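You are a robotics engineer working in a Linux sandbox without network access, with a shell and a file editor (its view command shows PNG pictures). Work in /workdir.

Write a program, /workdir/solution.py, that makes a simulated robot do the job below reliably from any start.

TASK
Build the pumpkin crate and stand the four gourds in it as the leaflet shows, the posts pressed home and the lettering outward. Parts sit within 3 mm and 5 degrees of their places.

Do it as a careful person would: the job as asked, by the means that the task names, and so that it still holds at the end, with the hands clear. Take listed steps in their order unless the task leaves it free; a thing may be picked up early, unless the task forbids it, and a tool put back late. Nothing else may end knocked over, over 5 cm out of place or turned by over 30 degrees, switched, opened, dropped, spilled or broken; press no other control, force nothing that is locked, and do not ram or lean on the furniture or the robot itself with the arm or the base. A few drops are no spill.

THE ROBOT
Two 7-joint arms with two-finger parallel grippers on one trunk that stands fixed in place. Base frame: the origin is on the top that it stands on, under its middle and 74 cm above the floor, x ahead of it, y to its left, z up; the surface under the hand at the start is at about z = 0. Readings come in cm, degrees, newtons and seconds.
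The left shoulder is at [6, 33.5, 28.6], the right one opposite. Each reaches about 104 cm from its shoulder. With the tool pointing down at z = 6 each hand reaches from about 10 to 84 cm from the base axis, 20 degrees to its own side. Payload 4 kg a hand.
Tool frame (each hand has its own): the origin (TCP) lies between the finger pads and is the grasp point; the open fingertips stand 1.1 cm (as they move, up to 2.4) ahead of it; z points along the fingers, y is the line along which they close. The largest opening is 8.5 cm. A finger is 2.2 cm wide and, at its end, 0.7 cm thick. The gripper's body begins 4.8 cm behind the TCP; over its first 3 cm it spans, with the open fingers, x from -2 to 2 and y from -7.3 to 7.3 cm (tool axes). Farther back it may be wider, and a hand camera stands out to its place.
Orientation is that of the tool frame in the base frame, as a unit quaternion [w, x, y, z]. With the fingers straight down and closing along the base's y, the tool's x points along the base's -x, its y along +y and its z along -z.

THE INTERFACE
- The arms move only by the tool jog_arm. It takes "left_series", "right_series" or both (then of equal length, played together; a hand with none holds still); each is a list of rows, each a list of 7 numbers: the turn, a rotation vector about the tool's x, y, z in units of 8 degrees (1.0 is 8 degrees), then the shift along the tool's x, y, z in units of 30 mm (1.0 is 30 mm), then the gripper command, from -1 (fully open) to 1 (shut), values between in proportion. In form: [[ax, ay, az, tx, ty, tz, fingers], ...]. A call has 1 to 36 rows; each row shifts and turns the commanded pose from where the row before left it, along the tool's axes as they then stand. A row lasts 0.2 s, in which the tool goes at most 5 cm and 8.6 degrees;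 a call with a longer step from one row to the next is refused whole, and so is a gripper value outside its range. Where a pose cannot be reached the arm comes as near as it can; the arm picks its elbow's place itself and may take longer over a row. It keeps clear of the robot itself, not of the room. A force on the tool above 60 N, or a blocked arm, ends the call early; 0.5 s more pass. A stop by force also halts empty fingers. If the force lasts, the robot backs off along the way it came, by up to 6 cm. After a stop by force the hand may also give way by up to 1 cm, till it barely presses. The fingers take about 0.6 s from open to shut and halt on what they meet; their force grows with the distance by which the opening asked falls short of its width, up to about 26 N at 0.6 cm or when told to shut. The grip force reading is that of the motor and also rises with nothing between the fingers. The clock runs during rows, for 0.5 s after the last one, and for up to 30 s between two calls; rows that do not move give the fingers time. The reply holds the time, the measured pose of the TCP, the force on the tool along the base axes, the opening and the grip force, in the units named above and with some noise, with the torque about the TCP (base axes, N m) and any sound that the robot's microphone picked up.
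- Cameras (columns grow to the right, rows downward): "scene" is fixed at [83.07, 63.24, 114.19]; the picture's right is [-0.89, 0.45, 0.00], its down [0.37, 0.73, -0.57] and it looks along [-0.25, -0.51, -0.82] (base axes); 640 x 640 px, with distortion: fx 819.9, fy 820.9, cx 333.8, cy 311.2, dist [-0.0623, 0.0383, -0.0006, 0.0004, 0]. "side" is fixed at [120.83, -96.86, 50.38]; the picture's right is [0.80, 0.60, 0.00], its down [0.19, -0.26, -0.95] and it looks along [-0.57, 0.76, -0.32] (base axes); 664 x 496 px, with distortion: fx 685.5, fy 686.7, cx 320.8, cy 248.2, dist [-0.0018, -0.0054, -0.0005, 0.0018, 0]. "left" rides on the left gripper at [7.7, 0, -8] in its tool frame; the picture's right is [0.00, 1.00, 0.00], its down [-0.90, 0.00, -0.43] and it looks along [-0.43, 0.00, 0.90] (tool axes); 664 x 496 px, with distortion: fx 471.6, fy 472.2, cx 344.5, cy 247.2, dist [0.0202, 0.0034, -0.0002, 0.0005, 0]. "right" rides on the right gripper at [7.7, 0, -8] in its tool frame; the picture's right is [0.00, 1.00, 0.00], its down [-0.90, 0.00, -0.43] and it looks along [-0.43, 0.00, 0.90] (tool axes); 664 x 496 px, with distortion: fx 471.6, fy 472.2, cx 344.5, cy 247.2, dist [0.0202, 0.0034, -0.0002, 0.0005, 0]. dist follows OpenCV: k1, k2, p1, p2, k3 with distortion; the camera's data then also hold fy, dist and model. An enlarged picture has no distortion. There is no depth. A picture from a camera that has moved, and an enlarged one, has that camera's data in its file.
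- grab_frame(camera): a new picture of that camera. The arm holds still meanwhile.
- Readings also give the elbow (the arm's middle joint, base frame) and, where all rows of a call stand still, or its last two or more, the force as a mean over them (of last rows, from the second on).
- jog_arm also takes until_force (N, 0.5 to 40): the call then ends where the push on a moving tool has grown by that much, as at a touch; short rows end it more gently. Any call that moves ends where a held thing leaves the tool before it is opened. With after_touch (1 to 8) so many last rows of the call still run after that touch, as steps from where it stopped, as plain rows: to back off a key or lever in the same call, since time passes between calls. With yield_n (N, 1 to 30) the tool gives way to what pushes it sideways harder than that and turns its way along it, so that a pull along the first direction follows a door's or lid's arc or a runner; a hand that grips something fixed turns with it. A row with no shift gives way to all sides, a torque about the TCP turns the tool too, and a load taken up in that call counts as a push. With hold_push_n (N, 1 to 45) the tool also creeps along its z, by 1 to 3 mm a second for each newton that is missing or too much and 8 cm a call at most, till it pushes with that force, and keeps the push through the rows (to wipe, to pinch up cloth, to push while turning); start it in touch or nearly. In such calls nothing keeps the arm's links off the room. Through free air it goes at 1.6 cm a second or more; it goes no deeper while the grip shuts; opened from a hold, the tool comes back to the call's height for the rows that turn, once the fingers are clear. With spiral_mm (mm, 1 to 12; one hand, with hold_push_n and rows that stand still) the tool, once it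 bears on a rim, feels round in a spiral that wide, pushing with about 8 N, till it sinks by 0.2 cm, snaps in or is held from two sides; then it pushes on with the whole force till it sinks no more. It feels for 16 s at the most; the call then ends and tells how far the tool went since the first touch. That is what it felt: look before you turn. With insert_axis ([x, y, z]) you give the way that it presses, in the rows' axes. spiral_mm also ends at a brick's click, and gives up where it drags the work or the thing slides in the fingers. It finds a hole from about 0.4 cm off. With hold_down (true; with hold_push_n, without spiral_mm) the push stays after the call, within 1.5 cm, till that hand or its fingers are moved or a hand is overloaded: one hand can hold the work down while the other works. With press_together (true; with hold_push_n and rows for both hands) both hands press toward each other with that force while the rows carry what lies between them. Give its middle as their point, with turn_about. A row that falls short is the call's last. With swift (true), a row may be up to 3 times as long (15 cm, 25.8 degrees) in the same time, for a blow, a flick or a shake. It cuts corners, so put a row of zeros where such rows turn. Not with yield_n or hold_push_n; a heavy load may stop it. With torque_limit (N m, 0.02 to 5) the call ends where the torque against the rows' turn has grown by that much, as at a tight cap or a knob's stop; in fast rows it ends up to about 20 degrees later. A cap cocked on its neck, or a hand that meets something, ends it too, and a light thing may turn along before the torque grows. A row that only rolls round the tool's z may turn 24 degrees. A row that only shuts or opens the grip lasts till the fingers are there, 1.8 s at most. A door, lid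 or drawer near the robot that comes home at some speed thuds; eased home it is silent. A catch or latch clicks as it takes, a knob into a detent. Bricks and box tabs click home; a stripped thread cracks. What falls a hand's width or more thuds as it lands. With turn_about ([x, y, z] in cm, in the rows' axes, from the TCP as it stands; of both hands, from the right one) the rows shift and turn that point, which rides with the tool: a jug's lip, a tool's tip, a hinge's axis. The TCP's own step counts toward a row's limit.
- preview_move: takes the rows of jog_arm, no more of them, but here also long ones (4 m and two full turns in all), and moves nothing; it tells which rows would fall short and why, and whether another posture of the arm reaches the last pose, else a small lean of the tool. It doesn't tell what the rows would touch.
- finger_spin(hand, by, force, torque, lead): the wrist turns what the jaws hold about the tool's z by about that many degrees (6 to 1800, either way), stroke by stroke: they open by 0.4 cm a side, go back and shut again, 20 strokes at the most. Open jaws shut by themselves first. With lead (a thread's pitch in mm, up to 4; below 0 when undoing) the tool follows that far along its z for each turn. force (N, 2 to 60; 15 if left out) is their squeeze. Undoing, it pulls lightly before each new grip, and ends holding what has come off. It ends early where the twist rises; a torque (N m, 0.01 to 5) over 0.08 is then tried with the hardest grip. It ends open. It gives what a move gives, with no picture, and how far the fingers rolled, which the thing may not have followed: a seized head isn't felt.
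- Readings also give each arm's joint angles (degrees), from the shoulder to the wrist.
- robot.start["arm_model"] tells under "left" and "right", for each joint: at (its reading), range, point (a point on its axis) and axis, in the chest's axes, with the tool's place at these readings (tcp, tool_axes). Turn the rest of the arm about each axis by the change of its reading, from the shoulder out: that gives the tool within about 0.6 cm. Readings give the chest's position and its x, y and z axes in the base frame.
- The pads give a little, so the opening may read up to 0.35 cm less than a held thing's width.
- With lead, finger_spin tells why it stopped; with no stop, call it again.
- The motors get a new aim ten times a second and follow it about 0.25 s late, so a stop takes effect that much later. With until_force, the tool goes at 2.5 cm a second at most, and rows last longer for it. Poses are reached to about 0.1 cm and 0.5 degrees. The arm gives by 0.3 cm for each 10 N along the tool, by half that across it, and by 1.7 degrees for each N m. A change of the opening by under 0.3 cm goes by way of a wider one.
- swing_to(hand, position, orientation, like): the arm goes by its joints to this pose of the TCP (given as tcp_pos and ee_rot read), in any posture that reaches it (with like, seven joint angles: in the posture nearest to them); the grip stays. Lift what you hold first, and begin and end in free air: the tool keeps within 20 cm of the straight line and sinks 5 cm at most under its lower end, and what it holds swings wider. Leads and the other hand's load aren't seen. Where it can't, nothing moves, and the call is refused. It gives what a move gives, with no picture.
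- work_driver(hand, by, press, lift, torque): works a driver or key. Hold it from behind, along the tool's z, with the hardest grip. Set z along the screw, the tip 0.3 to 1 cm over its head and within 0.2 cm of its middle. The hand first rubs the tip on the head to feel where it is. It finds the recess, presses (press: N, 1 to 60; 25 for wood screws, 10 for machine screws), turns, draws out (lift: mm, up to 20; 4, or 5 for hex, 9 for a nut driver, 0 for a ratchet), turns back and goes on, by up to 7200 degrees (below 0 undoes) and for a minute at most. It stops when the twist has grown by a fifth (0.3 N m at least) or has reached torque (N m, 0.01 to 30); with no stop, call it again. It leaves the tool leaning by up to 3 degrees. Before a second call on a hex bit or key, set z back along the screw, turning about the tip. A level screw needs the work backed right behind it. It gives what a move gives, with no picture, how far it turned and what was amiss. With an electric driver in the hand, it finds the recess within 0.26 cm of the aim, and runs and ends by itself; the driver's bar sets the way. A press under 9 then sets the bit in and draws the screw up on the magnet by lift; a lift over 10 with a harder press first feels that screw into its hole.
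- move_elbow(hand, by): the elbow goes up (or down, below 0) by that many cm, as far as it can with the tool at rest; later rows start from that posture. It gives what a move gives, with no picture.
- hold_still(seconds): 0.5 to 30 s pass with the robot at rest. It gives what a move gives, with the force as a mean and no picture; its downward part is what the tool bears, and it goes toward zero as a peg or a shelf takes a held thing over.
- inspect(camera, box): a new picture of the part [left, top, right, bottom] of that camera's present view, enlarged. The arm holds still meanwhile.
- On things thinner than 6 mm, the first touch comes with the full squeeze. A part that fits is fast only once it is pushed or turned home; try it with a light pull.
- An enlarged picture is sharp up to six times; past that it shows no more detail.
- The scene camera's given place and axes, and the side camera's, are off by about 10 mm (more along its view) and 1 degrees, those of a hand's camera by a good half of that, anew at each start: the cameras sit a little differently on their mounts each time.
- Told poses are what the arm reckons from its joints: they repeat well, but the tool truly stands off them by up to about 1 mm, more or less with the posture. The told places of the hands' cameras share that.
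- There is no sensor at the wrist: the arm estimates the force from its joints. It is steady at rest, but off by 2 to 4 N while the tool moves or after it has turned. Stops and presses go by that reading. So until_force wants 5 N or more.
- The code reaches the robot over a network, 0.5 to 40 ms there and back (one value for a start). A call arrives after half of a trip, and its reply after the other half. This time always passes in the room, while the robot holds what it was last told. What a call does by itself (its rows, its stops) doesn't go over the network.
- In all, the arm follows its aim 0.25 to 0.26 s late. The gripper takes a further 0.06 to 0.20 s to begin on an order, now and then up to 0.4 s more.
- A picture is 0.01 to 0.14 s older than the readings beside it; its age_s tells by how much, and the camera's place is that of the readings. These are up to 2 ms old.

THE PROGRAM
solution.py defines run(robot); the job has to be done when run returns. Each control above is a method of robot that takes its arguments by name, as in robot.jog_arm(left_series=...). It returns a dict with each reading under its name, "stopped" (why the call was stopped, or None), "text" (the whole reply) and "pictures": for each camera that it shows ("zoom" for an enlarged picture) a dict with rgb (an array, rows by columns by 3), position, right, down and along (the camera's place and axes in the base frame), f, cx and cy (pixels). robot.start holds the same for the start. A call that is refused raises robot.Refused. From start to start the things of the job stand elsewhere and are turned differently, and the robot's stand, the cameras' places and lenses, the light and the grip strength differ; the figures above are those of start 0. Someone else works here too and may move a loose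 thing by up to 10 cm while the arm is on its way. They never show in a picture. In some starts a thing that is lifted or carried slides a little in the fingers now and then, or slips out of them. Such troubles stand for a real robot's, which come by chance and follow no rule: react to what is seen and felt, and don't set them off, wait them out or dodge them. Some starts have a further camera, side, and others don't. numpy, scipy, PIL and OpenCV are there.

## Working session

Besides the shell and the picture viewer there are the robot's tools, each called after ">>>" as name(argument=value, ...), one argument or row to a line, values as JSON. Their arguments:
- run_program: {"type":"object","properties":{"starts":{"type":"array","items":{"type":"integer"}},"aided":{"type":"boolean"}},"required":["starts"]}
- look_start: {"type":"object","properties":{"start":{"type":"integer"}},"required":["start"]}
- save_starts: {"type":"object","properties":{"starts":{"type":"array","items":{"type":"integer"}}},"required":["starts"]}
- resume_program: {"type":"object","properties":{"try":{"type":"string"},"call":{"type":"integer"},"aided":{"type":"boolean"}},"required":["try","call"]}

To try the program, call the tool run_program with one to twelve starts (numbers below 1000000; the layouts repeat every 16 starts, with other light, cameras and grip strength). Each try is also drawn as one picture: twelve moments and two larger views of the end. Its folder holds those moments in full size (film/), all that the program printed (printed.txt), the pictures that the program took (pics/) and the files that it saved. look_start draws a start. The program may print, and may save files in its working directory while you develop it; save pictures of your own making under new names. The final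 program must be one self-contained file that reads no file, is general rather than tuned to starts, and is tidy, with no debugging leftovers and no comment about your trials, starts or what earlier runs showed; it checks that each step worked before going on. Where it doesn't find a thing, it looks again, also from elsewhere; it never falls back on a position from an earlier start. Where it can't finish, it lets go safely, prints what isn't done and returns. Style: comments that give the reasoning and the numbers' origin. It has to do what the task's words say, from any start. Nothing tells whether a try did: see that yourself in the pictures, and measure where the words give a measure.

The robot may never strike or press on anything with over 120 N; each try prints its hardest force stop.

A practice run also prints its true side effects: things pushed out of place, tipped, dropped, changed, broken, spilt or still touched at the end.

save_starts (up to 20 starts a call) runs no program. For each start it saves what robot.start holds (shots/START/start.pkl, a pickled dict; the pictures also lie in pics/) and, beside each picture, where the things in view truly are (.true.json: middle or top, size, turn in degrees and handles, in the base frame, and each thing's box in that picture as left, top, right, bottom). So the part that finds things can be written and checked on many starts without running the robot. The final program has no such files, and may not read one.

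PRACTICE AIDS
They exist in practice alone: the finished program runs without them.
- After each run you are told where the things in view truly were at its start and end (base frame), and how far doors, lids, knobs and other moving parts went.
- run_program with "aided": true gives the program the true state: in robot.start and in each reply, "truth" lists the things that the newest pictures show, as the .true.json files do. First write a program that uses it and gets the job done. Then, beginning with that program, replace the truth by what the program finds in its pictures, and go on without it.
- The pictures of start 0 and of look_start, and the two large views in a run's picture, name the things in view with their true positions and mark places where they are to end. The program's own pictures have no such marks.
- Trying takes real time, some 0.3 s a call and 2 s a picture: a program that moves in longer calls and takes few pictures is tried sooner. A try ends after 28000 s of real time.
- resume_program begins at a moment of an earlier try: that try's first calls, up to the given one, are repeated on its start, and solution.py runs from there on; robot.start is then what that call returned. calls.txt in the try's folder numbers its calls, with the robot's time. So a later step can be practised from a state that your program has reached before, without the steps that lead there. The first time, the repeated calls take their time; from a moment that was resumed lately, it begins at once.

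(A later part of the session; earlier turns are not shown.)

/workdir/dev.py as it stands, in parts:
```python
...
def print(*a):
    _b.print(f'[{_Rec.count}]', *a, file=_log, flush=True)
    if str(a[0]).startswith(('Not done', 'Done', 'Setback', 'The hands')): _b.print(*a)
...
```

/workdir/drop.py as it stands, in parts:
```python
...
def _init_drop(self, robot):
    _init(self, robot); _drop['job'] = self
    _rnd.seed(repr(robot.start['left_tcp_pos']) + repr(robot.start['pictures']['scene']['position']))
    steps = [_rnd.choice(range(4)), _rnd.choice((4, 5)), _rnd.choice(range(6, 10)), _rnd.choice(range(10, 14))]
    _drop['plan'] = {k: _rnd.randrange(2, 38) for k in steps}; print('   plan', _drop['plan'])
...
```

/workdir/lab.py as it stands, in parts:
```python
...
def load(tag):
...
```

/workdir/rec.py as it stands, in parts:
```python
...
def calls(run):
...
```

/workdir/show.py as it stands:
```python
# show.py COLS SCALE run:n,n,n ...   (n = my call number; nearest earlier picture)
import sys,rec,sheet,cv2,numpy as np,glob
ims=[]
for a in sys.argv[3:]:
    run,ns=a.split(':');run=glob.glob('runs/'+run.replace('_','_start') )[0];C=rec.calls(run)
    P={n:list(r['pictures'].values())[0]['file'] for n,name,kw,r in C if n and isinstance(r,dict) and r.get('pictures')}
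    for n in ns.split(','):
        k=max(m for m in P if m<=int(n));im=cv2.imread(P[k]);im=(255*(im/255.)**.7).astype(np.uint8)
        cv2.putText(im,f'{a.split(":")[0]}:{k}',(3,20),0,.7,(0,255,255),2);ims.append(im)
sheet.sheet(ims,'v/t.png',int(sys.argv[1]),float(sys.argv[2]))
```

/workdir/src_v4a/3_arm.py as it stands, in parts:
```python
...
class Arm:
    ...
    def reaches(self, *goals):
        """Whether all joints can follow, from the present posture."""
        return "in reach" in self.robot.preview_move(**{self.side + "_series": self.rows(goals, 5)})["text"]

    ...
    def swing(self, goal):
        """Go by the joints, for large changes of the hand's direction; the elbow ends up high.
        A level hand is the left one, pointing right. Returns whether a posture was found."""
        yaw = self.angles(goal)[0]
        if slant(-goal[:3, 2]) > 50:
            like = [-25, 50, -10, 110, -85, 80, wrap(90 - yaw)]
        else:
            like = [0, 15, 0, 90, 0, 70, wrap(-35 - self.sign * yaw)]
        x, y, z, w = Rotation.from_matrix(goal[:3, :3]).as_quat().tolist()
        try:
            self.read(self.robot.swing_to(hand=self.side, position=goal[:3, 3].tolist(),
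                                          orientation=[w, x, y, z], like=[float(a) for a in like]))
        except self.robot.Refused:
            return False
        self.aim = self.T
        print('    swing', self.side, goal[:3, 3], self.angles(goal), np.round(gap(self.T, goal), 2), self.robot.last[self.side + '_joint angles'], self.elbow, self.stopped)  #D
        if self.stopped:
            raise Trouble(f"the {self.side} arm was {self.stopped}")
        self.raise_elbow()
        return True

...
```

>>> run_program(
  starts=[4,5,6,7],
  aided=true,
)

```text
start 4: the program ran to its end; ended at 1426 s after 541 calls; force stops 0; side effects: none; picture: runs/015_start4/film.png
truly, at the start (base frame, cm): crate floor middle [39.2, 4.6, 0.9], turned 90.0 degrees; plain slat middle [59.9, -25.8, 2.0], turned 91.0 degrees; lettered slat middle [49.9, -25.9, 2.0], turned 91.0 degrees; crate end panel middle [39.9, -26.1, 3.5], turned 91.0 degrees; plain slat middle [54.9, -25.9, 2.0], turned 91.0 degrees; lettered slat middle [44.9, -26.0, 2.0], turned 91.0 degrees; crate end panel middle [34.9, -26.1, 3.5], turned 91.0 degrees; resin gourd middle [46.8, 25.0, 6.0], turned 102.0 degrees; resin gourd middle [44.9, 33.9, 6.0], turned 172.0 degrees; resin gourd middle [38.5, 23.3, 6.0], turned -118.0 degrees; resin gourd middle [36.6, 32.1, 6.0], turned -48.0 degrees; grooved corner post middle [61.0, 28.1, 4.6], turned 102.0 degrees; grooved corner post middle [59.1, 36.9, 4.6], turned 102.0 degrees; grooved corner post middle [54.6, 26.8, 4.6], turned 102.0 degrees; grooved corner post middle [52.7, 35.6, 4.6], turned 102.0 degrees; crate post board middle [48.3, 30.0, 0.9], turned 102.0 degrees
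truly, at the end (base frame, cm): crate floor middle [39.1, 4.6, 0.9], turned 90.0 degrees; plain slat middle [59.9, -25.8, 2.0], turned 91.0 degrees; lettered slat middle [49.9, -25.9, 2.0], turned 91.0 degrees; crate end panel middle [39.1, 14.5, 4.8], turned -180.0 degrees; plain slat middle [54.9, -25.9, 2.0], turned 91.0 degrees; lettered slat middle [44.9, -26.0, 2.0], turned 91.0 degrees; crate end panel middle [52.3, -9.6, 3.0], turned -12.0 degrees; resin gourd middle [46.8, 25.0, 6.0], turned 102.0 degrees; resin gourd middle [44.9, 33.9, 6.0], turned 172.0 degrees; resin gourd middle [38.5, 23.3, 6.0], turned -118.0 degrees; resin gourd middle [36.6, 32.1, 6.0], turned -48.0 degrees; grooved corner post middle [44.9, 14.5, 4.6], turned 90.0 degrees; grooved corner post middle [33.3, 14.4, 4.6], turned 90.0 degrees; grooved corner post middle [45.0, -5.1, 4.6], turned 0.0 degrees; grooved corner post middle [33.4, -5.2, 4.6], turned 90.0 degrees; crate post board middle [48.3, 30.0, 0.9], turned 102.0 degrees
Setback: the left arm was dropped on purpose
Setback: the right arm was dropped on purpose
Setback: the right arm was stopped in row 2 (right hand): the arm was blocked (upper arm on something outside); the commanded pose is now the measured one
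Setback: the right arm was stopped in row 2 (right hand): the arm was blocked (upper arm on something outside); the commanded pose is now the measured one
Setback: the fingers met something on the way to the end panel
Setback: the fingers met something on the way to the end panel
Setback: the fingers met something on the way to the end panel
Setback: the fingers met something on the way to the end panel
Not done: the end panel could not be put in. Not in place: end panel, slat, slat, teal slat, teal slat, orange gourd, orange gourd, green gourd, green gourd.

start 5: the program ran to its end; ended at 1467 s after 732 calls; force stops 0; side effects: cr gourd is still touched; picture: runs/015_start5/film.png
truly, at the start (base frame, cm): crate floor middle [44.8, -0.6, 0.9], turned 91.0 degrees; plain slat middle [63.5, -28.3, 2.0], turned 94.0 degrees; lettered slat middle [53.6, -29.1, 2.0], turned 94.0 degrees; crate end panel middle [43.6, -29.8, 3.5], turned 94.0 degrees; plain slat middle [58.5, -28.7, 2.0], turned 94.0 degrees; lettered slat middle [48.6, -29.4, 2.0], turned 94.0 degrees; crate end panel middle [38.6, -30.2, 3.5], turned 94.0 degrees; resin gourd middle [50.2, 20.0, 6.0], turned 93.0 degrees; resin gourd middle [49.7, 29.1, 6.0], turned 163.0 degrees; resin gourd middle [41.7, 19.7, 6.0], turned -127.0 degrees; resin gourd middle [41.2, 28.6, 6.0], turned -57.0 degrees; grooved corner post middle [64.6, 20.9, 4.6], turned 93.0 degrees; grooved corner post middle [64.1, 29.9, 4.6], turned 93.0 degrees; grooved corner post middle [58.1, 20.5, 4.6], turned 93.0 degrees; grooved corner post middle [57.6, 29.5, 4.6], turned 93.0 degrees; crate leaflet middle [18.7, -0.4, 13.3], turned 97.0 degrees
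truly, at the end (base frame, cm): crate floor middle [44.9, -0.5, 0.9], turned 90.0 degrees; plain slat middle [39.1, -0.4, 3.3], turned 90.0 degrees; lettered slat middle [39.1, -0.5, 6.3], turned -90.0 degrees; crate end panel middle [44.9, 9.3, 4.8], turned 0.0 degrees; plain slat middle [50.7, -0.6, 3.3], turned -90.0 degrees; lettered slat middle [50.7, -0.5, 6.3], turned 90.0 degrees; crate end panel middle [44.9, -10.3, 4.8], turned 180.0 degrees; resin gourd middle [50.1, 20.0, 6.0], turned 93.0 degrees; resin gourd middle [53.1, 5.7, 29.8], turned 165.0 degrees; resin gourd middle [41.7, 19.6, 6.0], turned -127.0 degrees; resin gourd middle [41.2, 28.6, 6.0], turned -57.0 degrees; grooved corner post middle [50.7, 9.3, 4.6], turned 89.0 degrees; grooved corner post middle [39.1, 9.3, 4.6], turned 90.0 degrees; grooved corner post middle [50.7, -10.3, 4.6], turned 89.0 degrees; grooved corner post middle [39.1, -10.3, 4.6], turned 90.0 degrees; crate post board middle [52.4, 24.6, 0.9], turned 93.0 degrees
Setback: the left arm was dropped on purpose
Setback: the right arm was dropped on purpose
Setback: the right arm was dropped on purpose
Setback: the left arm was dropped on purpose
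Setback: the green gourd is not between the fingers
Setback: the left arm fell 10.9 cm and 1 degrees short
Setback: the left arm fell 6.1 cm and 0 degrees short
Setback: the left arm fell 2.7 cm and 1 degrees short
Setback: there is no place to put the green gourd down
Setback: there is no place to put the green gourd down
Not done: the green gourd could not be put in. Not in place: orange gourd, orange gourd, green gourd, green gourd.
The hands could not be cleared: there is no place to put the green gourd down

start 6: the program ran to its end; ended at 853 s after 314 calls; force stops 0; side effects: none; picture: runs/015_start6/film.png
truly, at the start (base frame, cm): crate floor middle [42.7, -1.3, 0.9], turned 99.0 degrees; plain slat middle [58.1, -30.0, 2.0], turned 86.0 degrees; lettered slat middle [48.2, -29.3, 2.0], turned 86.0 degrees; crate end panel middle [38.2, -28.6, 3.5], turned 86.0 degrees; plain slat middle [53.2, -29.6, 2.0], turned 86.0 degrees; lettered slat middle [43.2, -28.9, 2.0], turned 86.0 degrees; crate end panel middle [33.2, -28.2, 3.5], turned 86.0 degrees; resin gourd middle [43.7, 20.2, 6.0], turned 98.0 degrees; resin gourd middle [42.4, 29.2, 6.0], turned 168.0 degrees; resin gourd middle [35.3, 19.1, 6.0], turned -122.0 degrees; resin gourd middle [33.9, 28.0, 6.0], turned -52.0 degrees; grooved corner post middle [58.0, 22.4, 4.6], turned 98.0 degrees; grooved corner post middle [56.7, 31.3, 4.6], turned 98.0 degrees; grooved corner post middle [51.6, 21.4, 4.6], turned 98.0 degrees; grooved corner post middle [50.3, 30.3, 4.6], turned 98.0 degrees; crate post board middle [45.5, 25.1, 0.9], turned 98.0 degrees
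truly, at the end (base frame, cm): crate floor middle [42.7, -1.4, 0.9], turned 99.0 degrees; plain slat middle [58.1, -30.0, 2.0], turned 86.0 degrees; lettered slat middle [48.2, -29.3, 2.0], turned 86.0 degrees; crate end panel middle [38.2, -28.6, 3.5], turned 86.0 degrees; plain slat middle [53.2, -29.6, 2.0], turned 86.0 degrees; lettered slat middle [43.2, -28.9, 2.0], turned 86.0 degrees; crate end panel middle [33.2, -28.2, 3.5], turned 86.0 degrees; resin gourd middle [43.7, 20.2, 6.0], turned 98.0 degrees; resin gourd middle [42.4, 29.2, 6.0], turned 168.0 degrees; resin gourd middle [35.3, 19.1, 6.0], turned -122.0 degrees; resin gourd middle [33.9, 28.0, 6.0], turned -52.0 degrees; grooved corner post middle [46.9, 9.2, 4.6], turned 99.0 degrees; grooved corner post middle [55.3, 13.4, 4.0], turned 99.0 degrees; grooved corner post middle [50.0, -10.2, 4.6], turned 99.0 degrees; grooved corner post middle [38.5, -12.0, 4.6], turned 99.0 degrees; slotted slat board middle [45.7, -29.1, 0.8], turned 86.0 degrees
Setback: the left arm was dropped on purpose
Setback: the left arm fell 4.6 cm and 9 degrees short
Setback: the left arm fell 3.8 cm and 3 degrees short
Setback: the left arm fell 3.7 cm and 3 degrees short
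Setback: the left arm fell 3.9 cm and 3 degrees short
Setback: the left arm fell 3.6 cm and 3 degrees short
Setback: the left arm fell 3.7 cm and 3 degrees short
Not done: the post could not be put in. Not in place: post, end panel, end panel, slat, slat, teal slat, teal slat, orange gourd, orange gourd, green gourd, green gourd.

start 7: the program ran to its end; ended at 1042 s after 454 calls; force stops 0; side effects: none; picture: runs/015_start7/film.png
truly, at the start (base frame, cm): crate floor middle [47.3, -1.7, 0.9], turned 57.0 degrees; plain slat middle [64.0, -30.9, 2.0], turned 92.0 degrees; lettered slat middle [54.0, -31.3, 2.0], turned 92.0 degrees; crate end panel middle [44.0, -31.6, 3.5], turned 92.0 degrees; plain slat middle [59.0, -31.1, 2.0], turned 92.0 degrees; lettered slat middle [49.0, -31.4, 2.0], turned 92.0 degrees; crate end panel middle [39.0, -31.7, 3.5], turned 92.0 degrees; resin gourd middle [48.7, 20.0, 6.0], turned 84.0 degrees; resin gourd middle [49.7, 29.0, 6.0], turned 154.0 degrees; resin gourd middle [40.3, 21.0, 6.0], turned -136.0 degrees; resin gourd middle [41.2, 29.9, 6.0], turned -66.0 degrees; grooved corner post middle [63.2, 18.6, 4.6], turned 84.0 degrees; grooved corner post middle [64.1, 27.6, 4.6], turned 84.0 degrees; grooved corner post middle [56.7, 19.3, 4.6], turned 84.0 degrees; grooved corner post middle [57.6, 28.2, 4.6], turned 84.0 degrees; crate post board middle [51.7, 24.3, 0.9], turned 84.0 degrees
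truly, at the end (base frame, cm): crate floor middle [35.7, -31.9, 5.5], turned 2.0 degrees; plain slat middle [64.0, -30.9, 2.0], turned 92.0 degrees; lettered slat middle [54.0, -31.3, 2.0], turned 92.0 degrees; crate end panel middle [43.0, -31.7, 13.0], turned 92.0 degrees; plain slat middle [59.0, -31.1, 2.0], turned 92.0 degrees; lettered slat middle [49.0, -31.4, 2.0], turned 92.0 degrees; crate end panel middle [39.6, -31.7, 3.5], turned 92.0 degrees; resin gourd middle [48.7, 20.0, 6.0], turned 84.0 degrees; resin gourd middle [49.7, 29.0, 6.0], turned 154.0 degrees; resin gourd middle [40.3, 20.9, 6.0], turned -136.0 degrees; resin gourd middle [41.2, 29.9, 6.0], turned -66.0 degrees; grooved corner post middle [43.3, -37.5, 12.9], turned 2.0 degrees; grooved corner post middle [43.0, -25.9, 12.9], turned 2.0 degrees; grooved corner post middle [25.5, -38.1, 4.8], turned 92.0 degrees; grooved corner post middle [25.1, -26.5, 4.8], turned 2.0 degrees; slotted slat board middle [51.5, -31.3, 0.8], turned 92.0 degrees
Setback: the left arm was dropped on purpose
Setback: the end panel was not seen at the crate
Setback: the fingers closed to 1.27 cm on the end panel
Setback: the end panel lies where the fingers can't get at it
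Setback: the end panel lies where the fingers can't get at it
Setback: the end panel lies where the fingers can't get at it
Setback: the end panel lies where the fingers can't get at it
Setback: the end panel lies where the fingers can't get at it
Not done: the end panel could not be put in. Not in place: end panel, end panel, slat, slat, teal slat, teal slat, orange gourd, orange gourd, green gourd, green gourd.
```

```bash
cd /workdir && sed -i 's/np.float64(\([^)]*\))/\1/g' runs/015_start*/log.txt && awk '/DROPPED/{f=1} f' runs/015_start7/log.txt | grep -v -e 'swing' -e 'fit post' -e 'slid' | cut -c1-200 | head -90
```

```text
[52]    DROPPED [ 46.89 -13.11  16.1 ]
[52] Setback: the left arm was dropped on purpose
[61]    board [51.71 24.27  1.8   0.    0.   -6.  ] 0.93 509
[73]    crate [ 0.01  0.02 -0.03] 0.99 1282 [0.   0.   0.02]
[73]    TRUTH miss [ 0.02 -0.04  0.  ] tilt 90
[73]    LOCATE post [ 46.76 -13.03  13.33] at [ 52.26 -16.9    1.1 ] tilt 90 0.78 552
[73]    evidence [(0.71, -0.01), (0.12, 0.01)]
[73]    offset 11.3 -0.67
[73]    ways 2
[73]    TAKE 6.22 [ 1.38 -0.    2.28] lean 100 2.2 tool [ 51.27 -16.4    2.48] [-26.45  -0.01  -9.62   0.  ] 0.6
[79]     align 1 0.046 [ 0.   -0.04  0.01  0.09 -0.21  0.13]
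[80]    at [ 0.02  0.    0.04 -0.02 -0.18  0.12] [ 1.2 -0.3 -0.1] None
[81]    grip 2.21 [ 1.1 -0.3  1.7]
[81]    off [-0.06 -0.05  0.08 -0.53  0.18 -0.12]
[88]    ASIDE [49.05 40.7   2.2 ] 99.9 -0.3599999999999999 2.21 [ 0.8 -0.3  1. ]
[109]    crate [ 0.82 -0.77 -1.75] 0.28 15 [0.24 0.4  2.35]
[109]    TRUTH miss [ 0.04 -0.01 -0.09] tilt 90
[109]    LOCATE post [52.4  40.71  1.61] at [52.24 40.69  1.01] tilt 90 0.75 665
[109]    evidence [(0.77, -0.01), (0.07, 0.01)]
[109]    offset 54.95 0.33
[109]    ways 4
[109]    TAKE 0.74 [ 1.39 -0.    4.63] lean 85 2.2 tool [53.48 40.67  2.4 ] [0.43 0.01 5.35 0.  ] 0.6
[115]     align 1 0.024 [-0.   -0.01  0.01  0.13  0.08  0.08]
[116]    at [ 0.02 -0.02  0.02  0.01 -0.04 -0.03] [-0.6  0.   2.5] None
[117]    grip 2.21 [ 1.  -0.1  3.3]
[117]    off [-0.06 -0.01  0.12  1.17 -0.08 -0.08]
[124]    ASIDE [53.22 38.82  1.24] 0.1 0.03323562134990787 2.21 [ 0.2 -0.5  3.3]
[145]    crate [ 0.68 -0.94 -1.63] 0.36 23 [0.23 0.4  2.28]
[145]    TRUTH miss [ 0.01 -0.01 -0.06] tilt 0
[145]    LOCATE post [53.22 38.83  4.64] at [53.21 38.89  4.54] tilt 0 0.86 908
[145]    evidence [(0.73, 1.0), (0.35, -1.0)]
[145]    offset 53.18 -0.65
[145]    room [0.6, 0.6, 0.6]
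[145] POST [-9.8 -5.8] 0
[148]    room [0.6, 0.6, 0.6]
[152]    grip 2.21 [ 1.1 -0.7  1.7]
[152]    off [-0.13  0.08  0.03  0.11  0.12  0.25]
[158]    crate [ 0.38  0.51 -0.06] 0.1 20 [0.04 0.03 0.2 ]
[160]    find crate [44.27 -1.37  1.85  0.16  0.14 57.14] 1.0 236
[163]    crate [ 0.   -0.    0.01] 0.94 315 [0.01 0.01 0.05]
[164]     align 1 0.053 [-0.01 -0.03 -0.04  0.22  0.06 -0.11]
[165]     lower [-0.02 -0.01 -0.05  0.05  0.13  0.11] [-2.   0.9 -0.4] True snap
[168] POST [-9.8  5.8] 0
[171]    room [0.6, 0.6, 0.6]
[175]    grip 2.21 [ 0.2 -0.2  1.1]
[175]    off [-0.13  0.   -0.09  0.23  0.1  -0.34]
[181]    crate [-0.01 -0.04  0.02] 0.99 132 [0.01 0.01 0.07]
[183]    crate [ 0.01  0.01 -0.05] 0.95 205 [0.01 0.01 0.06]
[184]     align 1 0.028 [-0.01 -0.03  0.01 -0.03 -0.01  0.22]
[185]     lower [-0.04 -0.01  0.02 -0.03  0.01 -0.22] [-0.5  0.3  1.5] True snap
[188] POST [ 9.8 -5.8] 0
[191]    room [0.6, 0.6, 0.6]
[195]    grip 2.21 [-1.1  0.   0.9]
[195]    off [-0.05 -0.02 -0.15  0.13  0.34 -0.07]
[201]    crate [0.01 0.03 0.01] 0.95 231 [0.01 0.01 0.05]
[203]    crate [-0. -0. -0.] 0.94 328 [0.01 0.01 0.04]
[203]     align 0 0.022 [-0.   -0.04 -0.66 -0.13 -0.1  -0.14]
[204]     lower [ 0.03 -0.01 -0.01 -0.1  -0.01  0.25] [-3.9  2.7 10.2] False snap
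[208] POST [9.8 5.8] 0
[211]    room [0.6, 0.6, 0.6]
[215]    grip 2.21 [0.3 1.5 0. ]
[215]    off [ 0.   -0.07 -0.05  0.23 -0.01 -0.5 ]
[221]    crate [-0.02  0.   -0.03] 1.0 133 [0.01 0.01 0.07]
[223]    crate [ 0.02 -0.01 -0.03] 0.96 206 [0.01 0.01 0.06]
[224]     align 1 0.024 [-0.01 -0.   -0.    0.11 -0.04  0.17]
[225]     lower [-0.01  0.01 -0.01  0.    0.01 -0.17] [-1.4 -0.4  2.5] True snap
[228]    watch -30 38 [47.86 26.58 25.13]
[230] WALL end panel [ 9.8 -0.   0. ]
[235]    fit end panel [-0.06  0.04  0.    0.    0.   -0.04] 0.92 164
[235]    watch -30 38 [47.86 26.58 25.13]
[239]    fit end panel [-0.    0.03  0.    0.    0.    0.06] 0.91 75
[240]    grip 0.6 [-0.8 -0.3  1.5]
[240]    off [ 0.04 -0.01  0.03 -0.    0.16 -0.02]
[246]    crate [ 0.02 -0.05  0.13] 0.89 201 [0.01 0.01 0.05]
[248]    crate [ 0.  0. -0.] 0.9 409 [0.   0.   0.03]
[249]    seen crate [-0.02  0.02 -0.03  0.02 -0.06 -0.09] 0.9 677
[249]    seen end panel [ 0.02 -0.01  0.01 -0.   -0.19 -0.02] 0.92 83
[249]    in hand [ 0.01 -0.    0.    0.   -0.08  0.  ]
[251]    crate [-0.    0.    0.04] 0.91 172 [0.01 0.01 0.05]
[252]    seen crate [ 0.    0.01 -0.03  0.03 -0.09 -0.11] 0.87 671
[252]    seen end panel [-0.01 -0.01 -0.02 -0.   -0.22 -0.01] 0.99 85
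[252]    in hand [ 0.    0.   -0.   -0.   -0.16  0.  ]
[254]     align 2 0.046 [-0.01  0.    0.03  0.2  -0.27  0.27]
[257]    crate [0.02 0.02 0.21] 0.97 199 [0.01 0.01 0.05]
[258]    seen crate [-0.01  0.04 -0.04 -0.03 -0.04 -0.14] 0.88 632
[258]    seen end panel [ 0.03 -0.    0.04  0.    0.15 -0.01] 0.93 62
[258]    in hand [ 0.02  0.    0.01  0.   -0.11  0.  ]
[258]     seen ends [-0.48 -0.54] [-0.1 -0.4  0.1]
[260]     lower [-0.06 -0.04  0.84 -0.13  0.17  0.15] [ 0.5  0.1 -0.4] False 
[261]     lower [-0.06  0.04  0.02  0.01  0.09 -0.07] [ 0.3 -0.7 -0.3] True 
```

View /workdir/runs/015_start7/film.png

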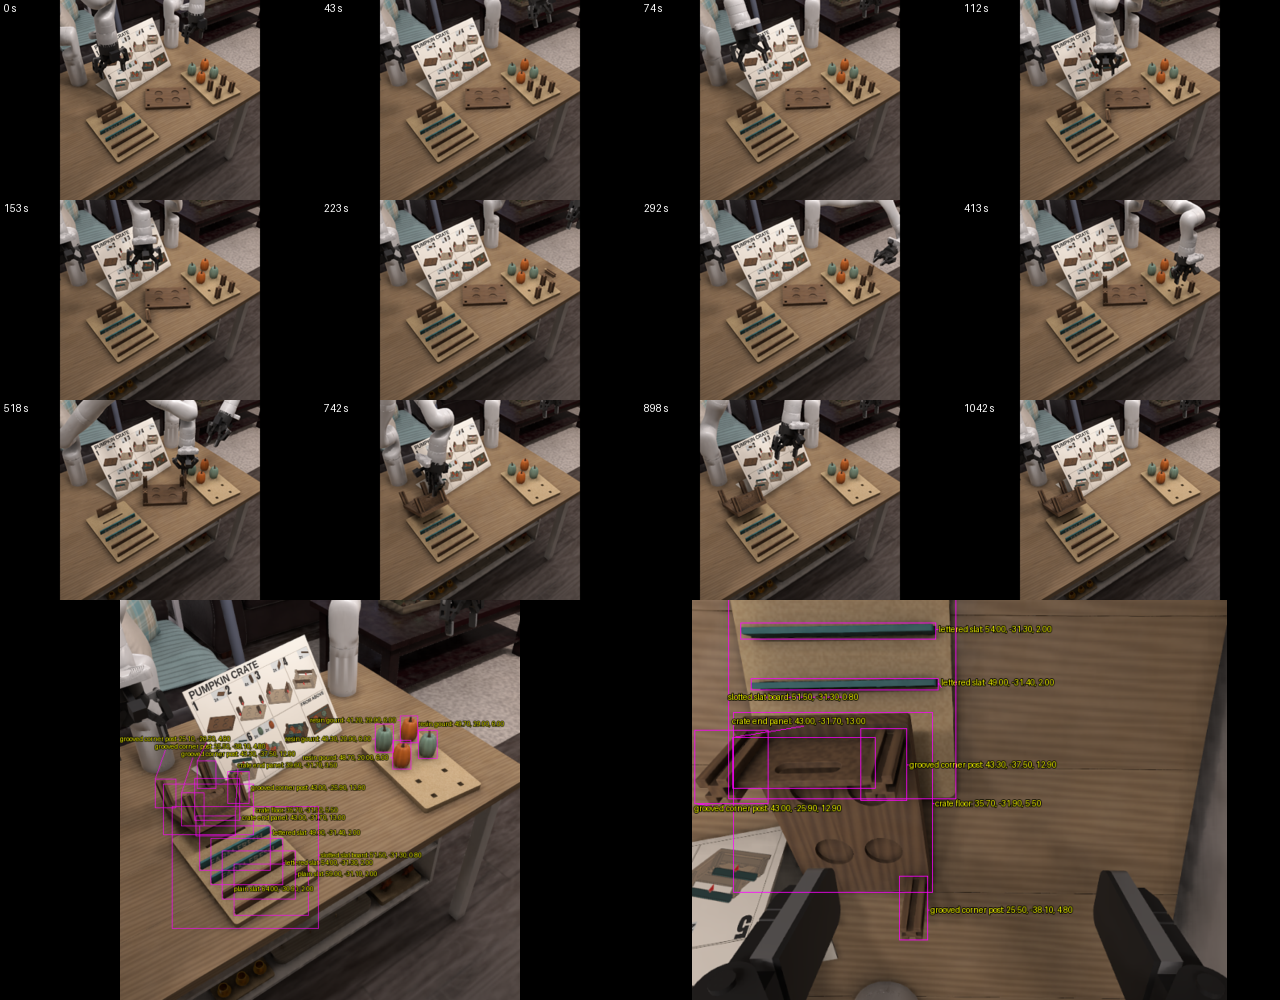

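```bash
cd /workdir && awk '/^\[261\]/{f=1} f' runs/015_start7/log.txt | grep -v -e 'swing' -e 'slid' | cut -c1-200 | head -40; python show.py 3 0.7 015_7:258,264,$(grep -m1 -o '^\[[0-9]*\] *LOCATE end' runs/015_start7/log.txt | tr -dc 0-9)
```

```text
[261]     lower [-0.06  0.04  0.02  0.01  0.09 -0.07] [ 0.3 -0.7 -0.3] True 
[264]    seen crate [-0.02  0.04 -0.05 -0.01 -0.05 -0.12] 0.92 698
[264]    seen end panel [-0.    0.   -0.05  0.   -0.02  0.  ] 0.57 34
[264] Setback: the end panel was not seen at the crate
[274]    board [ 60.56 -27.99   1.5    0.     0.    90.12] 0.14 89
[276]    board [ 51.5  -31.38   1.5    0.     0.     1.94] 0.92 491
[288]    crate [-0.01  0.06 -0.  ] 0.84 3236 [0.   0.   0.01]
[288]    TRUTH miss [0.37 0.63 0.14] tilt 0
[288]    LOCATE end panel [49.6   6.91  4.8 ] at [49.97  7.63  4.94] tilt 15 0.79 336
[288]    evidence [(0.13, 0.97), (0.24, -0.97)]
[288]    offset 1.6 0.24
[288]    ways 24
[288]    TAKE -1.42 [0.  0.  4.4] lean 0 0.6 tool [49.78  7.33  6.29] [-32.73  14.65  -0.07   0.  ] 0.6
[293]     align 1 0.076 [-0.06 -0.   -0.01 -0.2  -0.21  0.22]
[294]    at [-0.05  0.    0.03 -0.2  -0.21  0.22] [-0.1  0.   0.9] None
[295]    grip 1.27 [-0.4 -0.3  3.4]
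[295] Setback: the fingers closed to 1.27 cm on the end panel
[305]    board [ 51.5  -31.37   1.5    0.     0.     1.95] 0.93 489
[318]    crate [ 0.54  0.01 -0.21] 0.86 3314 [0.   0.   0.01]
[318]    TRUTH miss [-0.41 -0.57  0.16] tilt 0
[318]    LOCATE end panel [49.97  7.63  4.94] at [49.49  6.83  4.96] tilt 167 0.88 346
[318]    evidence [(0.34, -0.97), (0.23, 0.97)]
[318]    offset 1.36 0.27
[318]    ways 12
[318]    TAKE -1.12 [0.  0.  4.4] lean 15 0.6 tool [49.67  7.1   6.33] [-30.82 -13.64 -14.45   0.  ] 0.6
[323]     align 1 0.088 [-0.03 -0.07  0.03  0.36  0.19  0.08]
[324]    at [-0.05 -0.1   0.04  0.33  0.19  0.22] [-0.5  0.7  0.1] None
[325]    grip 0.6 [0.8 0.3 0.9]
[325]    off [ 0.    0.09  0.06 -1.02 -0.09 -0.38]
[330]    ASIDE [ 45.42 -31.47   8.29] 0.6 6.794675442704046 0.6 [-1.8  0.4  1.7]
[351]    crate [-1.4   0.35 -1.78] 0.04 77 [0.02 0.03 0.12]
[351]    TRUTH miss [-10.12  11.74   2.82] tilt 13
[351]    LOCATE end panel [ 45.45 -31.47  11.29] at [ 29.48 -19.96   6.32] tilt 89 0.56 331
[362]    crate [0.21 0.   0.53] 0.02 54 [0.02 0.01 0.07]
[362]    TRUTH miss [-19.56  12.77   1.78] tilt 24
[362]    LOCATE end panel [ 29.48 -19.96   6.32] at [ 23.44 -18.93  14.78] tilt 34 0.92 243
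[362]    evidence [(0.0, 0.83), (0.0, -0.83)]
[362]    offset 42.64 10.56
[362]    ways 0
[362] Setback: the end panel lies where the fingers can't get at it
```

View /workdir/v/t.png

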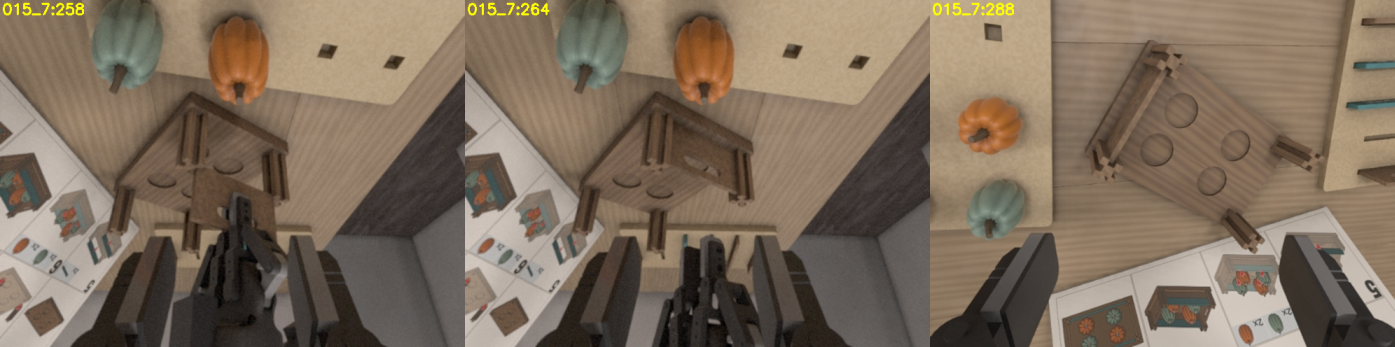

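```bash
cd /workdir && awk '/DROPPED/{f=1} f' runs/015_start6/log.txt | grep -v -e 'slid' -e 'swing right' -e 'swing left .42' | cut -c1-220 | head -48
```

```text
[112]    DROPPED [51.9  12.27 19.38]
[112] Setback: the left arm was dropped on purpose
[121]    board [45.47 25.01  1.8   0.    0.    8.53] 0.96 106
[132]    crate [-0.04  0.02  0.07] 0.9 2204 [0.   0.   0.02]
[132]    TRUTH miss [-4.82  7.79 -2.68] tilt 0
[132]    LOCATE post [51.83 12.25 16.81] at [45.3  -2.99  2.01] tilt 81 0.33 309
[143]    crate [-0.03  0.03 -0.15] 0.91 597 [0.02 0.02 0.14]
[143]    TRUTH miss [-0.02 -0.09  1.2 ] tilt 0
[143]    LOCATE post [56.67 31.3   1.8 ] at [55.28 13.3   4.6 ] tilt 180 0.92 963
[147] Setback: the left arm fell 4.6 cm and 9 degrees short
[155]    board [45.48 25.03  1.8   0.    0.    8.54] 0.9 131
[166]    crate [ 0.04 -0.03  0.15] 0.9 2260 [0.   0.   0.02]
[166]    TRUTH miss [-3.39 -1.03 10.87] tilt 0
[166]    LOCATE post [51.83 12.25 16.81] at [51.89 12.34 15.47] tilt 3 0.18 223
[177]    crate [-0.01  0.   -0.01] 0.9 2256 [0.   0.   0.02]
[177]    TRUTH miss [-10.08  -5.43  -2.74] tilt 0
[177]    LOCATE post [51.83 12.26 13.41] at [36.88  3.17  1.88] tilt 88 0.38 352
[179] Setback: the left arm fell 3.8 cm and 3 degrees short
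[187]    board [45.48 25.06  1.8   0.    0.    8.54] 0.91 134
[198]    crate [ 0.02 -0.01  0.01] 0.9 2280 [0.   0.   0.02]
[198]    TRUTH miss [-5.03  9.04 -2.75] tilt 0
[198]    LOCATE post [51.83 12.25 16.81] at [45.   -1.76  1.82] tilt 93 0.39 339
[209]    crate [-0.    0.01  0.01] 0.91 2298 [0.   0.   0.02]
[209]    TRUTH miss [-2.49 12.66 -2.55] tilt 0
[209]    LOCATE post [51.83 12.26 13.41] at [35.91  1.25  2.  ] tilt 95 0.32 212
[211] Setback: the left arm fell 3.7 cm and 3 degrees short
[219]    board [45.47 25.02  1.8   0.    0.    8.54] 0.9 131
[231]    crate [-0.02 -0.01 -0.  ] 0.9 2276 [0.   0.   0.02]
[231]    TRUTH miss [-8.38 -7.09 -0.81] tilt 0
[231]    LOCATE post [51.83 12.25 16.81] at [38.51  2.71  3.83] tilt 86 0.35 319
[242]    crate [ 0.01  0.   -0.02] 0.9 2202 [0.   0.   0.02]
[242]    TRUTH miss [-11.28  -4.83  -2.3 ] tilt 0
[242]    LOCATE post [51.83 12.26 13.41] at [35.67  3.77  2.26] tilt 94 0.33 315
[244] Setback: the left arm fell 3.9 cm and 3 degrees short
[252]    board [45.49 25.03  1.8   0.    0.    8.54] 0.9 133
[263]    crate [-0.    0.01  0.04] 0.91 2274 [0.   0.   0.02]
[263]    TRUTH miss [-2.24 12.96 -1.96] tilt 0
[263]    LOCATE post [51.83 12.25 16.81] at [36.19  1.56  2.64] tilt 90 0.41 246
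[274]    crate [-0.   -0.   -0.05] 0.89 2276 [0.   0.   0.02]
[274]    TRUTH miss [-10.85  -7.86  -2.16] tilt 0
[274]    LOCATE post [51.83 12.26 13.41] at [35.99  1.94  2.45] tilt 89 0.37 280
[276] Setback: the left arm fell 3.6 cm and 3 degrees short
[284]    board [45.5  25.03  1.8   0.    0.    8.51] 0.9 127
[295]    crate [ 0.01 -0.01  0.03] 0.9 2207 [0.   0.   0.02]
[295]    TRUTH miss [-10.67  -5.12  -1.73] tilt 0
[295]    LOCATE post [51.83 12.25 16.81] at [36.16  4.68  2.86] tilt 90 0.35 420
[306]    crate [ 0.   -0.   -0.02] 0.89 2209 [0.   0.   0.02]
[306]    TRUTH miss [-3.6  -1.28 13.36] tilt 0
```

```bash
cd /workdir && awk '/GOURD/{f=1} f' runs/015_start5/log.txt | grep -v -e 'slid' -e 'swing right' -e 'swing left .42' | cut -c1-220 | head -70
```

```text
[602] GOURD green gourd [-4.3 -2.7]
[605]    fit gourd [-0.02  0.05  0.    0.    0.    0.  ] 0.65 39
[605]    room [0.6, 0.6, 0.6, 0.6, 0.6, 0.1, 0.1]
[608]    fit gourd [-0.03  0.02  0.    0.    0.    0.  ] 0.67 26
[609]    grip 4.88 [ 0.3 -1.2 -0.7]
[609]    off [-0.2   0.09 -0.04 -0.   -0.34  0.  ]
[613]    DROPPED [50.31 21.47 16.88]
[613] Setback: the left arm was dropped on purpose
[622]    board [52.44 24.57  1.8   0.    0.    2.79] 0.95 139
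[633]    crate [-0.01  0.03 -0.02] 0.87 1653 [0.   0.01 0.03]
[633]    TRUTH miss [-0.02 -0.05 -0.01] tilt 0
[633]    LOCATE green gourd [50.11 21.46 15.72] at [47.77 25.88  5.24] tilt 2 0.59 178
[633]    evidence [(0.45, 1.0), (0.0, -1.0)]
[633]    offset 30.87 0.48
[633]    room [0, 0.3, 0, 0.6, 0, 0, 0]
[633] GOURD green gourd [-4.3 -2.7]
[636]    fit gourd [ 0.02 -0.    0.    0.    0.   -0.  ] 0.67 40
[636]    room [0, 0.3, 0, 0.6, 0, 0, 0]
[639]    fit gourd [-0.  0.  0.  0.  0.  0.] 0.0 0
[639] Setback: the green gourd is not between the fingers
[649]    board [52.44 24.58  1.8   0.    0.    2.76] 0.94 154
[661]    crate [-0.01  0.    0.  ] 0.88 1472 [0.   0.01 0.03]
[661]    TRUTH miss [ 0.02 -0.08  0.  ] tilt 0
[661]    LOCATE green gourd [47.79 25.88  5.24] at [55.88 29.51  5.25] tilt 4 0.6 181
[672]    crate [-0.01  0.01 -0.05] 0.88 727 [0.01 0.02 0.09]
[672]    TRUTH miss [ 0.03 -0.06 -0.02] tilt 0
[672]    LOCATE green gourd [55.88 29.51  5.25] at [55.94 29.55  5.23] tilt 1 0.6 179
[672]    evidence [(0.35, 1.0), (0.0, -1.0)]
[672]    offset 35.5 0.44
[672]    room [0.6, 0.6, 0.6, 0.6, 0.6, 0.6, 0.6]
[672] GOURD green gourd [-4.3 -2.7]
[675]    fit gourd [ 0.02 -0.03  0.    0.    0.    0.  ] 0.68 41
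[675]    room [0.6, 0.6, 0.6, 0.6, 0.6, 0.6, 0.6]
[678]    fit gourd [-0.02  0.01  0.    0.    0.    0.  ] 0.78 32
[679]    grip 4.88 [-0.9  0.3 -0.4]
[679]    off [0.07 0.02 0.04 0.34 0.34 0.11]
[684] Setback: the left arm fell 10.9 cm and 1 degrees short
[691] Setback: the left arm fell 6.1 cm and 0 degrees short
[698] Setback: the left arm fell 2.7 cm and 1 degrees short
[710] Setback: there is no place to put the green gourd down
[721] Setback: there is no place to put the green gourd down
[721] Not done: the green gourd could not be put in. Not in place: orange gourd, orange gourd, green gourd, green gourd.
[732] The hands could not be cleared: there is no place to put the green gourd down
[732] real time 1835
```

```bash
cd /workdir && awk '/right arm was dropped/{f=1} f' runs/015_start4/log.txt | grep -v -e 'slid' -e 'swing right . 42' -e 'swing left .42' | cut -c1-220 | head -60
```

```text
[242] Setback: the right arm was dropped on purpose
[252]    board [ 47.41 -25.99   1.5    0.     0.     0.98] 0.93 397
[265]    crate [-0.01  0.03  0.01] 0.88 3476 [0.   0.   0.01]
[265]    TRUTH miss [ -0.11 -12.33  -0.62] tilt 180
[265]    LOCATE end panel [39.24 -5.17 13.65] at [ 52.19 -21.93   2.38] tilt 83 0.54 178
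[277]    crate [-0.07  0.04 -0.02] 0.84 1243 [0.01 0.01 0.03]
[277]    TRUTH miss [ 10.57 -17.8    9.97] tilt 180
[277]    LOCATE end panel [ 52.19 -21.93   2.38] at [ 62.87 -27.4   12.97] tilt 54 0.46 185
[288]    crate [-0.03  0.05 -0.1 ] 0.85 1521 [0.   0.01 0.04]
[288]    TRUTH miss [ -5.28 -16.99  -0.02] tilt 180
[288]    LOCATE end panel [ 34.88 -26.21   0.5 ] at [ 47.02 -26.59   2.98] tilt 125 0.65 360
[298]    crate [-0.01  0.03  0.13] 0.83 1355 [0.01 0.01 0.04]
[298]    TRUTH miss [  4.41 -12.19  -1.1 ] tilt 180
[298]    LOCATE end panel [ 47.02 -26.59   2.98] at [ 56.71 -21.79   1.9 ] tilt 100 0.0 0
[308]    crate [ 0.08 -0.09 -0.04] 0.84 3034 [0.   0.   0.01]
[308]    TRUTH miss [ -4.15 -12.47  -2.21] tilt 0
[308]    LOCATE end panel [39.18  4.67  1.8 ] at [34.95  2.03  2.59] tilt 96 0.45 214
[316] Setback: the right arm was stopped in row 2 (right hand): the arm was blocked (upper arm on something outside); the commanded pose is now the measured one
[325]    board [ 47.41 -26.     1.5    0.     0.     0.97] 0.92 488
[338]    crate [ 0.05 -0.04 -0.02] 0.86 3378 [0.   0.   0.01]
[338]    TRUTH miss [-17.34 -16.54   0.52] tilt 180
[338]    LOCATE end panel [39.24 -5.17 13.65] at [ 34.96 -26.14   3.52] tilt 1 0.41 186
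[350]    crate [0.02 0.02 0.03] 0.88 3438 [0.   0.   0.01]
[350]    TRUTH miss [ -5.4  -12.18   0.43] tilt 180
[350]    LOCATE end panel [39.25 -5.19 10.65] at [ 46.9  -21.78   3.43] tilt 63 0.49 324
[361]    crate [-0.09  0.02 -0.09] 0.81 1397 [0.   0.01 0.04]
[361]    TRUTH miss [ -5.26 -12.39   0.45] tilt 180
[361]    LOCATE end panel [ 46.9  -21.78   3.43] at [ 47.04 -21.99   3.45] tilt 60 0.53 324
[372]    crate [ 0.04 -0.02  0.07] 0.81 2981 [0.   0.   0.01]
[372]    TRUTH miss [-4.13 -9.33 -1.99] tilt 0
[372]    LOCATE end panel [39.13  4.61  1.8 ] at [34.97  5.17  2.81] tilt 88 0.53 286
[380] Setback: the right arm was stopped in row 2 (right hand): the arm was blocked (upper arm on something outside); the commanded pose is now the measured one
[389]    board [ 47.39 -26.     1.5    0.     0.     0.94] 0.91 482
[402]    crate [ 0.03 -0.01 -0.01] 0.87 3481 [0.   0.   0.01]
[402]    TRUTH miss [-17.33 -16.79   0.39] tilt 180
[402]    LOCATE end panel [39.24 -5.17 13.65] at [ 34.97 -26.39   3.39] tilt 1 0.38 202
[413]    crate [-0.01  0.02  0.02] 0.81 3275 [0.   0.   0.01]
[413]    TRUTH miss [ -5.44 -12.23   0.44] tilt 180
[413]    LOCATE end panel [39.25 -5.19 10.65] at [ 46.86 -21.83   3.44] tilt 63 0.5 340
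[423]    crate [-0.1   0.09  0.1 ] 0.84 1430 [0.   0.01 0.03]
[423]    TRUTH miss [ -5.42 -12.24   0.51] tilt 180
[423]    LOCATE end panel [ 46.86 -21.83   3.44] at [ 46.88 -21.84   3.51] tilt 64 0.49 283
[434]    crate [ 0.08 -0.09 -0.11] 0.85 3196 [0.   0.   0.01]
[434]    TRUTH miss [-0.01  0.04 -0.06] tilt 180
[434]    LOCATE end panel [39.14  4.62  1.8 ] at [52.29 -9.56  2.94] tilt 179 0.84 397
[444]    crate [-0.04  0.03  0.09] 0.86 2320 [0.   0.   0.02]
[444]    TRUTH miss [-0.04  0.01 -0.1 ] tilt 180
[444]    LOCATE end panel [52.29 -9.56  2.94] at [52.26 -9.59  2.9 ] tilt 180 0.78 513
[444]    evidence [(0.94, -1.0), (0.4, 1.0)]
[444]    offset 14.09 4.11
[444]    ways 35
[444]    TAKE 0.27 [ 0.  -0.   1.6] lean 180 0.6 tool [52.26 -9.59  4.3 ] [-11.51  -0.     0.07   0.  ] 0.6
[445]     swing right [52.27 -9.59 27.  ] [-11.51  -0.     0.07   0.  ] [0.05 0.26] [18.4, 31.4, -14.5, 71.9, 7.6, 77.8, -44.2] [ 26.81 -26.69  64.62] None
[448]     align 0 0.054 [ 0.   -0.03 -4.5   0.03  0.41 -0.26]
[449]    at [ 0.05  0.   -4.47  0.03  0.41 -0.26] [-0.2  0.3 -0.2] None
[449] Setback: the fingers met something on the way to the end panel
[459]    board [ 47.42 -26.     1.5    0.     0.     0.98] 0.95 398
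[472]    crate [ 0.07 -0.04 -0.05] 0.89 2528 [0.   0.   0.02]
[472]    TRUTH miss [0.03 0.06 0.09] tilt 180
[472]    LOCATE end panel [52.26 -9.59  2.9 ] at [52.33 -9.54  3.09] tilt 180 0.79 511
```

```bash
cd /workdir && cat > jn.py <<'E'
# jn.py tag side first last : poses and joints per call
import sys,rec,numpy as np
tag,side,a,b=sys.argv[1:5]
for n,name,kw,r in rec.calls('runs/'+tag.replace('_','_start')):
    if int(a)<=n<=int(b):
        if isinstance(r,str): print(n,name,r[:200]);continue
        if name=='preview_move': print(n,name,r['text'][:260]);continue
        if side+'_tcp_pos' in r and (side+'_series' in kw or kw.get('hand')==side):
            print(n,name[:5],len(kw.get(side+'_series',[])),r[side+'_tcp_pos'],r[side+'_joint angles'],r[side+'_elbow'],(r.get('stopped') or '')[:60], '|', r['text'][:130].split('\n')[0] if 'short' in r['text'] else '')
E
python jn.py 015_5 left 672 700; python jn.py 015_6 left 140 147;python jn.py 015_6 left 176 179; python jn.py 015_4 right 306 318; python - <<'E'
import pickle;s=pickle.load(open('/workdir/shots/0/start.pkl','rb'));print([j['range'] for j in s['arm_model']['left']['joints']] if 'joints' in s['arm_model']['left'] else s['arm_model']['left'])
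E
```

```text
673 jog_a 1 [58.55, 36.88, 29.22] [145.5, -31.9, 147.4, 73.2, 1.1, 76.0, 5.2] [25.11, 44.01, 64.51]  | 
674 jog_a 9 [55.94, 29.53, 16.07] [157.6, -39.0, 140.6, 88.8, 26.4, 62.2, -23.3] [30.81, 41.39, 61.51]  | 
676 jog_a 6 [55.94, 29.53, 14.46] [157.8, -40.3, 141.0, 90.0, 27.5, 60.0, -24.3] [31.5, 41.59, 61.0]  | 
677 jog_a 20 [55.88, 29.53, 6.46] [158.6, -47.8, 142.4, 94.5, 35.3, 50.6, -30.4] [35.41, 42.71, 57.1]  | 
679 jog_a 1 [55.89, 29.54, 6.47] [158.6, -47.8, 142.4, 94.5, 35.3, 50.6, -30.4] [35.41, 42.7, 57.18]  | 
680 jog_a 7 [55.92, 29.59, 8.39] [157.7, -46.2, 140.8, 93.7, 34.2, 53.1, -29.6] [34.47, 42.91, 58.0]  | 
681 jog_a 8 [56.03, 29.54, 16.85] [155.5, -39.7, 136.3, 88.0, 28.8, 64.4, -25.4] [30.79, 42.49, 61.21]  | 
682 jog_a 12 [56.84, 12.32, 16.93] [174.9, -47.2, 131.0, 77.1, 35.4, 71.7, -45.7] [36.6, 34.1, 57.5]  | 
683 jog_a 15 [52.9, 4.62, 17.01] [175.3, -67.1, 91.6, 77.8, 66.8, 93.1, -74.0] [44.49, 34.9, 45.61]  | time_s: 1425.0
684 jog_a 9 [52.91, 4.61, 17.02] [175.3, -67.5, 90.9, 77.9, 67.4, 93.6, -74.2] [44.59, 35.0, 45.29]  | time_s: 1425.7
688 jog_a 4 [52.9, 4.62, 17.01] [175.3, -67.5, 90.9, 77.9, 67.3, 93.6, -74.2] [44.59, 35.0, 45.29]  | 
689 jog_a 7 [52.98, 4.67, 19.04] [175.4, -63.5, 93.9, 76.1, 63.0, 92.4, -72.1] [43.39, 34.81, 47.89]  | 
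690 jog_a 7 [52.83, 4.74, 20.0] [175.4, -62.7, 93.5, 75.6, 62.3, 93.2, -71.9] [43.09, 34.81, 48.41]  | time_s: 1432.7
691 jog_a 7 [52.93, 4.78, 20.86] [175.5, -60.4, 96.0, 74.6, 59.5, 91.9, -70.1] [42.29, 34.61, 49.9]  | time_s: 1433.4
695 jog_a 4 [52.92, 4.78, 20.87] [175.5, -60.4, 96.0, 74.7, 59.5, 91.9, -70.1] [42.2, 34.59, 49.91]  | 
696 jog_a 7 [52.91, 4.87, 22.89] [175.3, -60.5, 92.5, 72.9, 60.3, 95.2, -70.1] [42.3, 34.81, 49.9]  | 
697 jog_a 6 [52.91, 4.87, 22.89] [175.3, -60.5, 92.5, 72.9, 60.3, 95.2, -70.1] [42.3, 34.81, 49.9]  | time_s: 1440.2
698 jog_a 6 [52.96, 5.05, 24.27] [175.3, -56.3, 97.2, 72.0, 55.6, 92.9, -67.3] [40.68, 34.61, 52.39]  | time_s: 1441.1
141 jog_a 9 [59.33, 38.63, 29.36] [133.5, -40.7, 120.5, 71.0, 20.1, 79.3, -7.0] [25.7, 51.59, 60.9]  | 
142 move_ 0 [59.36, 38.61, 29.36] [149.7, -31.9, 157.0, 70.3, -3.7, 77.6, 11.0] [25.9, 42.59, 64.39]  | 
144 jog_a 12 [51.02, 13.32, 30.01] [175.3, -16.9, 139.4, 95.5, 25.3, 57.7, -43.9] [17.91, 32.32, 69.02]  | 
146 jog_a 8 [54.67, 9.47, 29.57] [175.4, -47.7, 100.0, 74.5, 60.9, 96.1, -65.6] [36.67, 34.17, 57.3]  | time_s: 305.9
147 jog_a 5 [54.75, 9.37, 29.57] [175.2, -52.3, 92.3, 74.2, 66.9, 101.6, -68.4] [38.91, 34.5, 54.8]  | time_s: 306.7
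176 move_ 0 [54.45, 19.59, 29.29] [160.3, -25.0, 143.9, 84.5, 1.3, 66.7, -14.0] [23.0, 37.29, 66.89]  | 
178 jog_a 12 [40.7, 1.45, 30.05] [175.1, -35.8, 93.2, 96.3, 53.2, 80.0, -88.8] [30.1, 33.8, 63.1]  | time_s: 417.4
179 jog_a 4 [40.8, 1.36, 30.15] [175.5, -35.7, 93.7, 95.8, 53.0, 80.2, -89.0] [30.1, 33.69, 63.11]  | time_s: 418.2
307 jog_a 9 [44.74, 12.04, 29.5] [-120.3, -52.7, -153.3, 29.2, -7.1, 107.6, -42.6] [21.52, -3.1, 53.81]  | 
309 jog_a 18 [43.19, -35.94, 30.07] [-123.6, 2.3, -116.1, 112.0, -0.4, 50.8, 7.9] [4.2, -33.1, 70.61]  | 
311 jog_a 8 [50.09, -43.26, 29.22] [-171.6, -29.7, -123.5, 83.8, -38.2, 88.2, 49.7] [26.89, -28.4, 64.89]  | 
312 move_ 0 [50.08, -43.26, 29.23] [-174.8, -27.8, -129.7, 83.9, -35.3, 86.3, 47.2] [25.8, -29.61, 65.6]  | 
314 jog_a 9 [36.95, -42.76, 27.5] [-149.6, 12.5, -109.2, 127.7, -28.1, 44.3, 55.3] [-2.01, -36.11, 69.81]  | 
316 jog_a 11 [36.9, -42.88, 27.54] [-116.3, 47.1, -116.0, 127.7, 37.5, 46.2, -20.0] [-8.8, -59.6, 57.59] stopped in row 2 (right hand): the arm was blocked (upper ar | 
{'at': [2.91, 18.24, -31.37, 87.33, 9.64, 77.08, 144.76], 'range': [[-175.0, 175.0], [-126.0, 126.0], [-175.0, 175.0], [2.0, 145.0], [-175.0, 175.0], [-117.0, 117.0], [-175.0, 175.0]], 'point': [[6.0, 33.0, -12.83], [6.03, 33.54, 0.0], [12.64, 33.84, 19.98], [18.87, 32.98, 40.07], [35.14, 20.75, 35.53], [43.58, 14.79, 33.17], [43.58, 14.77, 16.43]], 'axis': [[0.0, 0.0, -1.0], [0.0508, 0.9987, 0.0], [0.3126, -0.0159, 0.9498], [0.5371, 0.8276, -0.1629], [0.7972, -0.5612, -0.2227], [0.5757, 0.8177, 0.0003], [0.0009, -0.0003, -1.0]], 'slides': [False, False, False, False, False, False, False], 'tcp': [43.59, 14.77, 2.22], 'tool_axes': [[-1.0, -0.0015, -0.0009], [-0.0015, 1.0, -0.0003], [0.0009, -0.0003, -1.0]]}
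```

```bash
cd /workdir && python show.py 3 0.7 015_6:124,128,132 015_4:256,261,265
```

```text
(no output)
```

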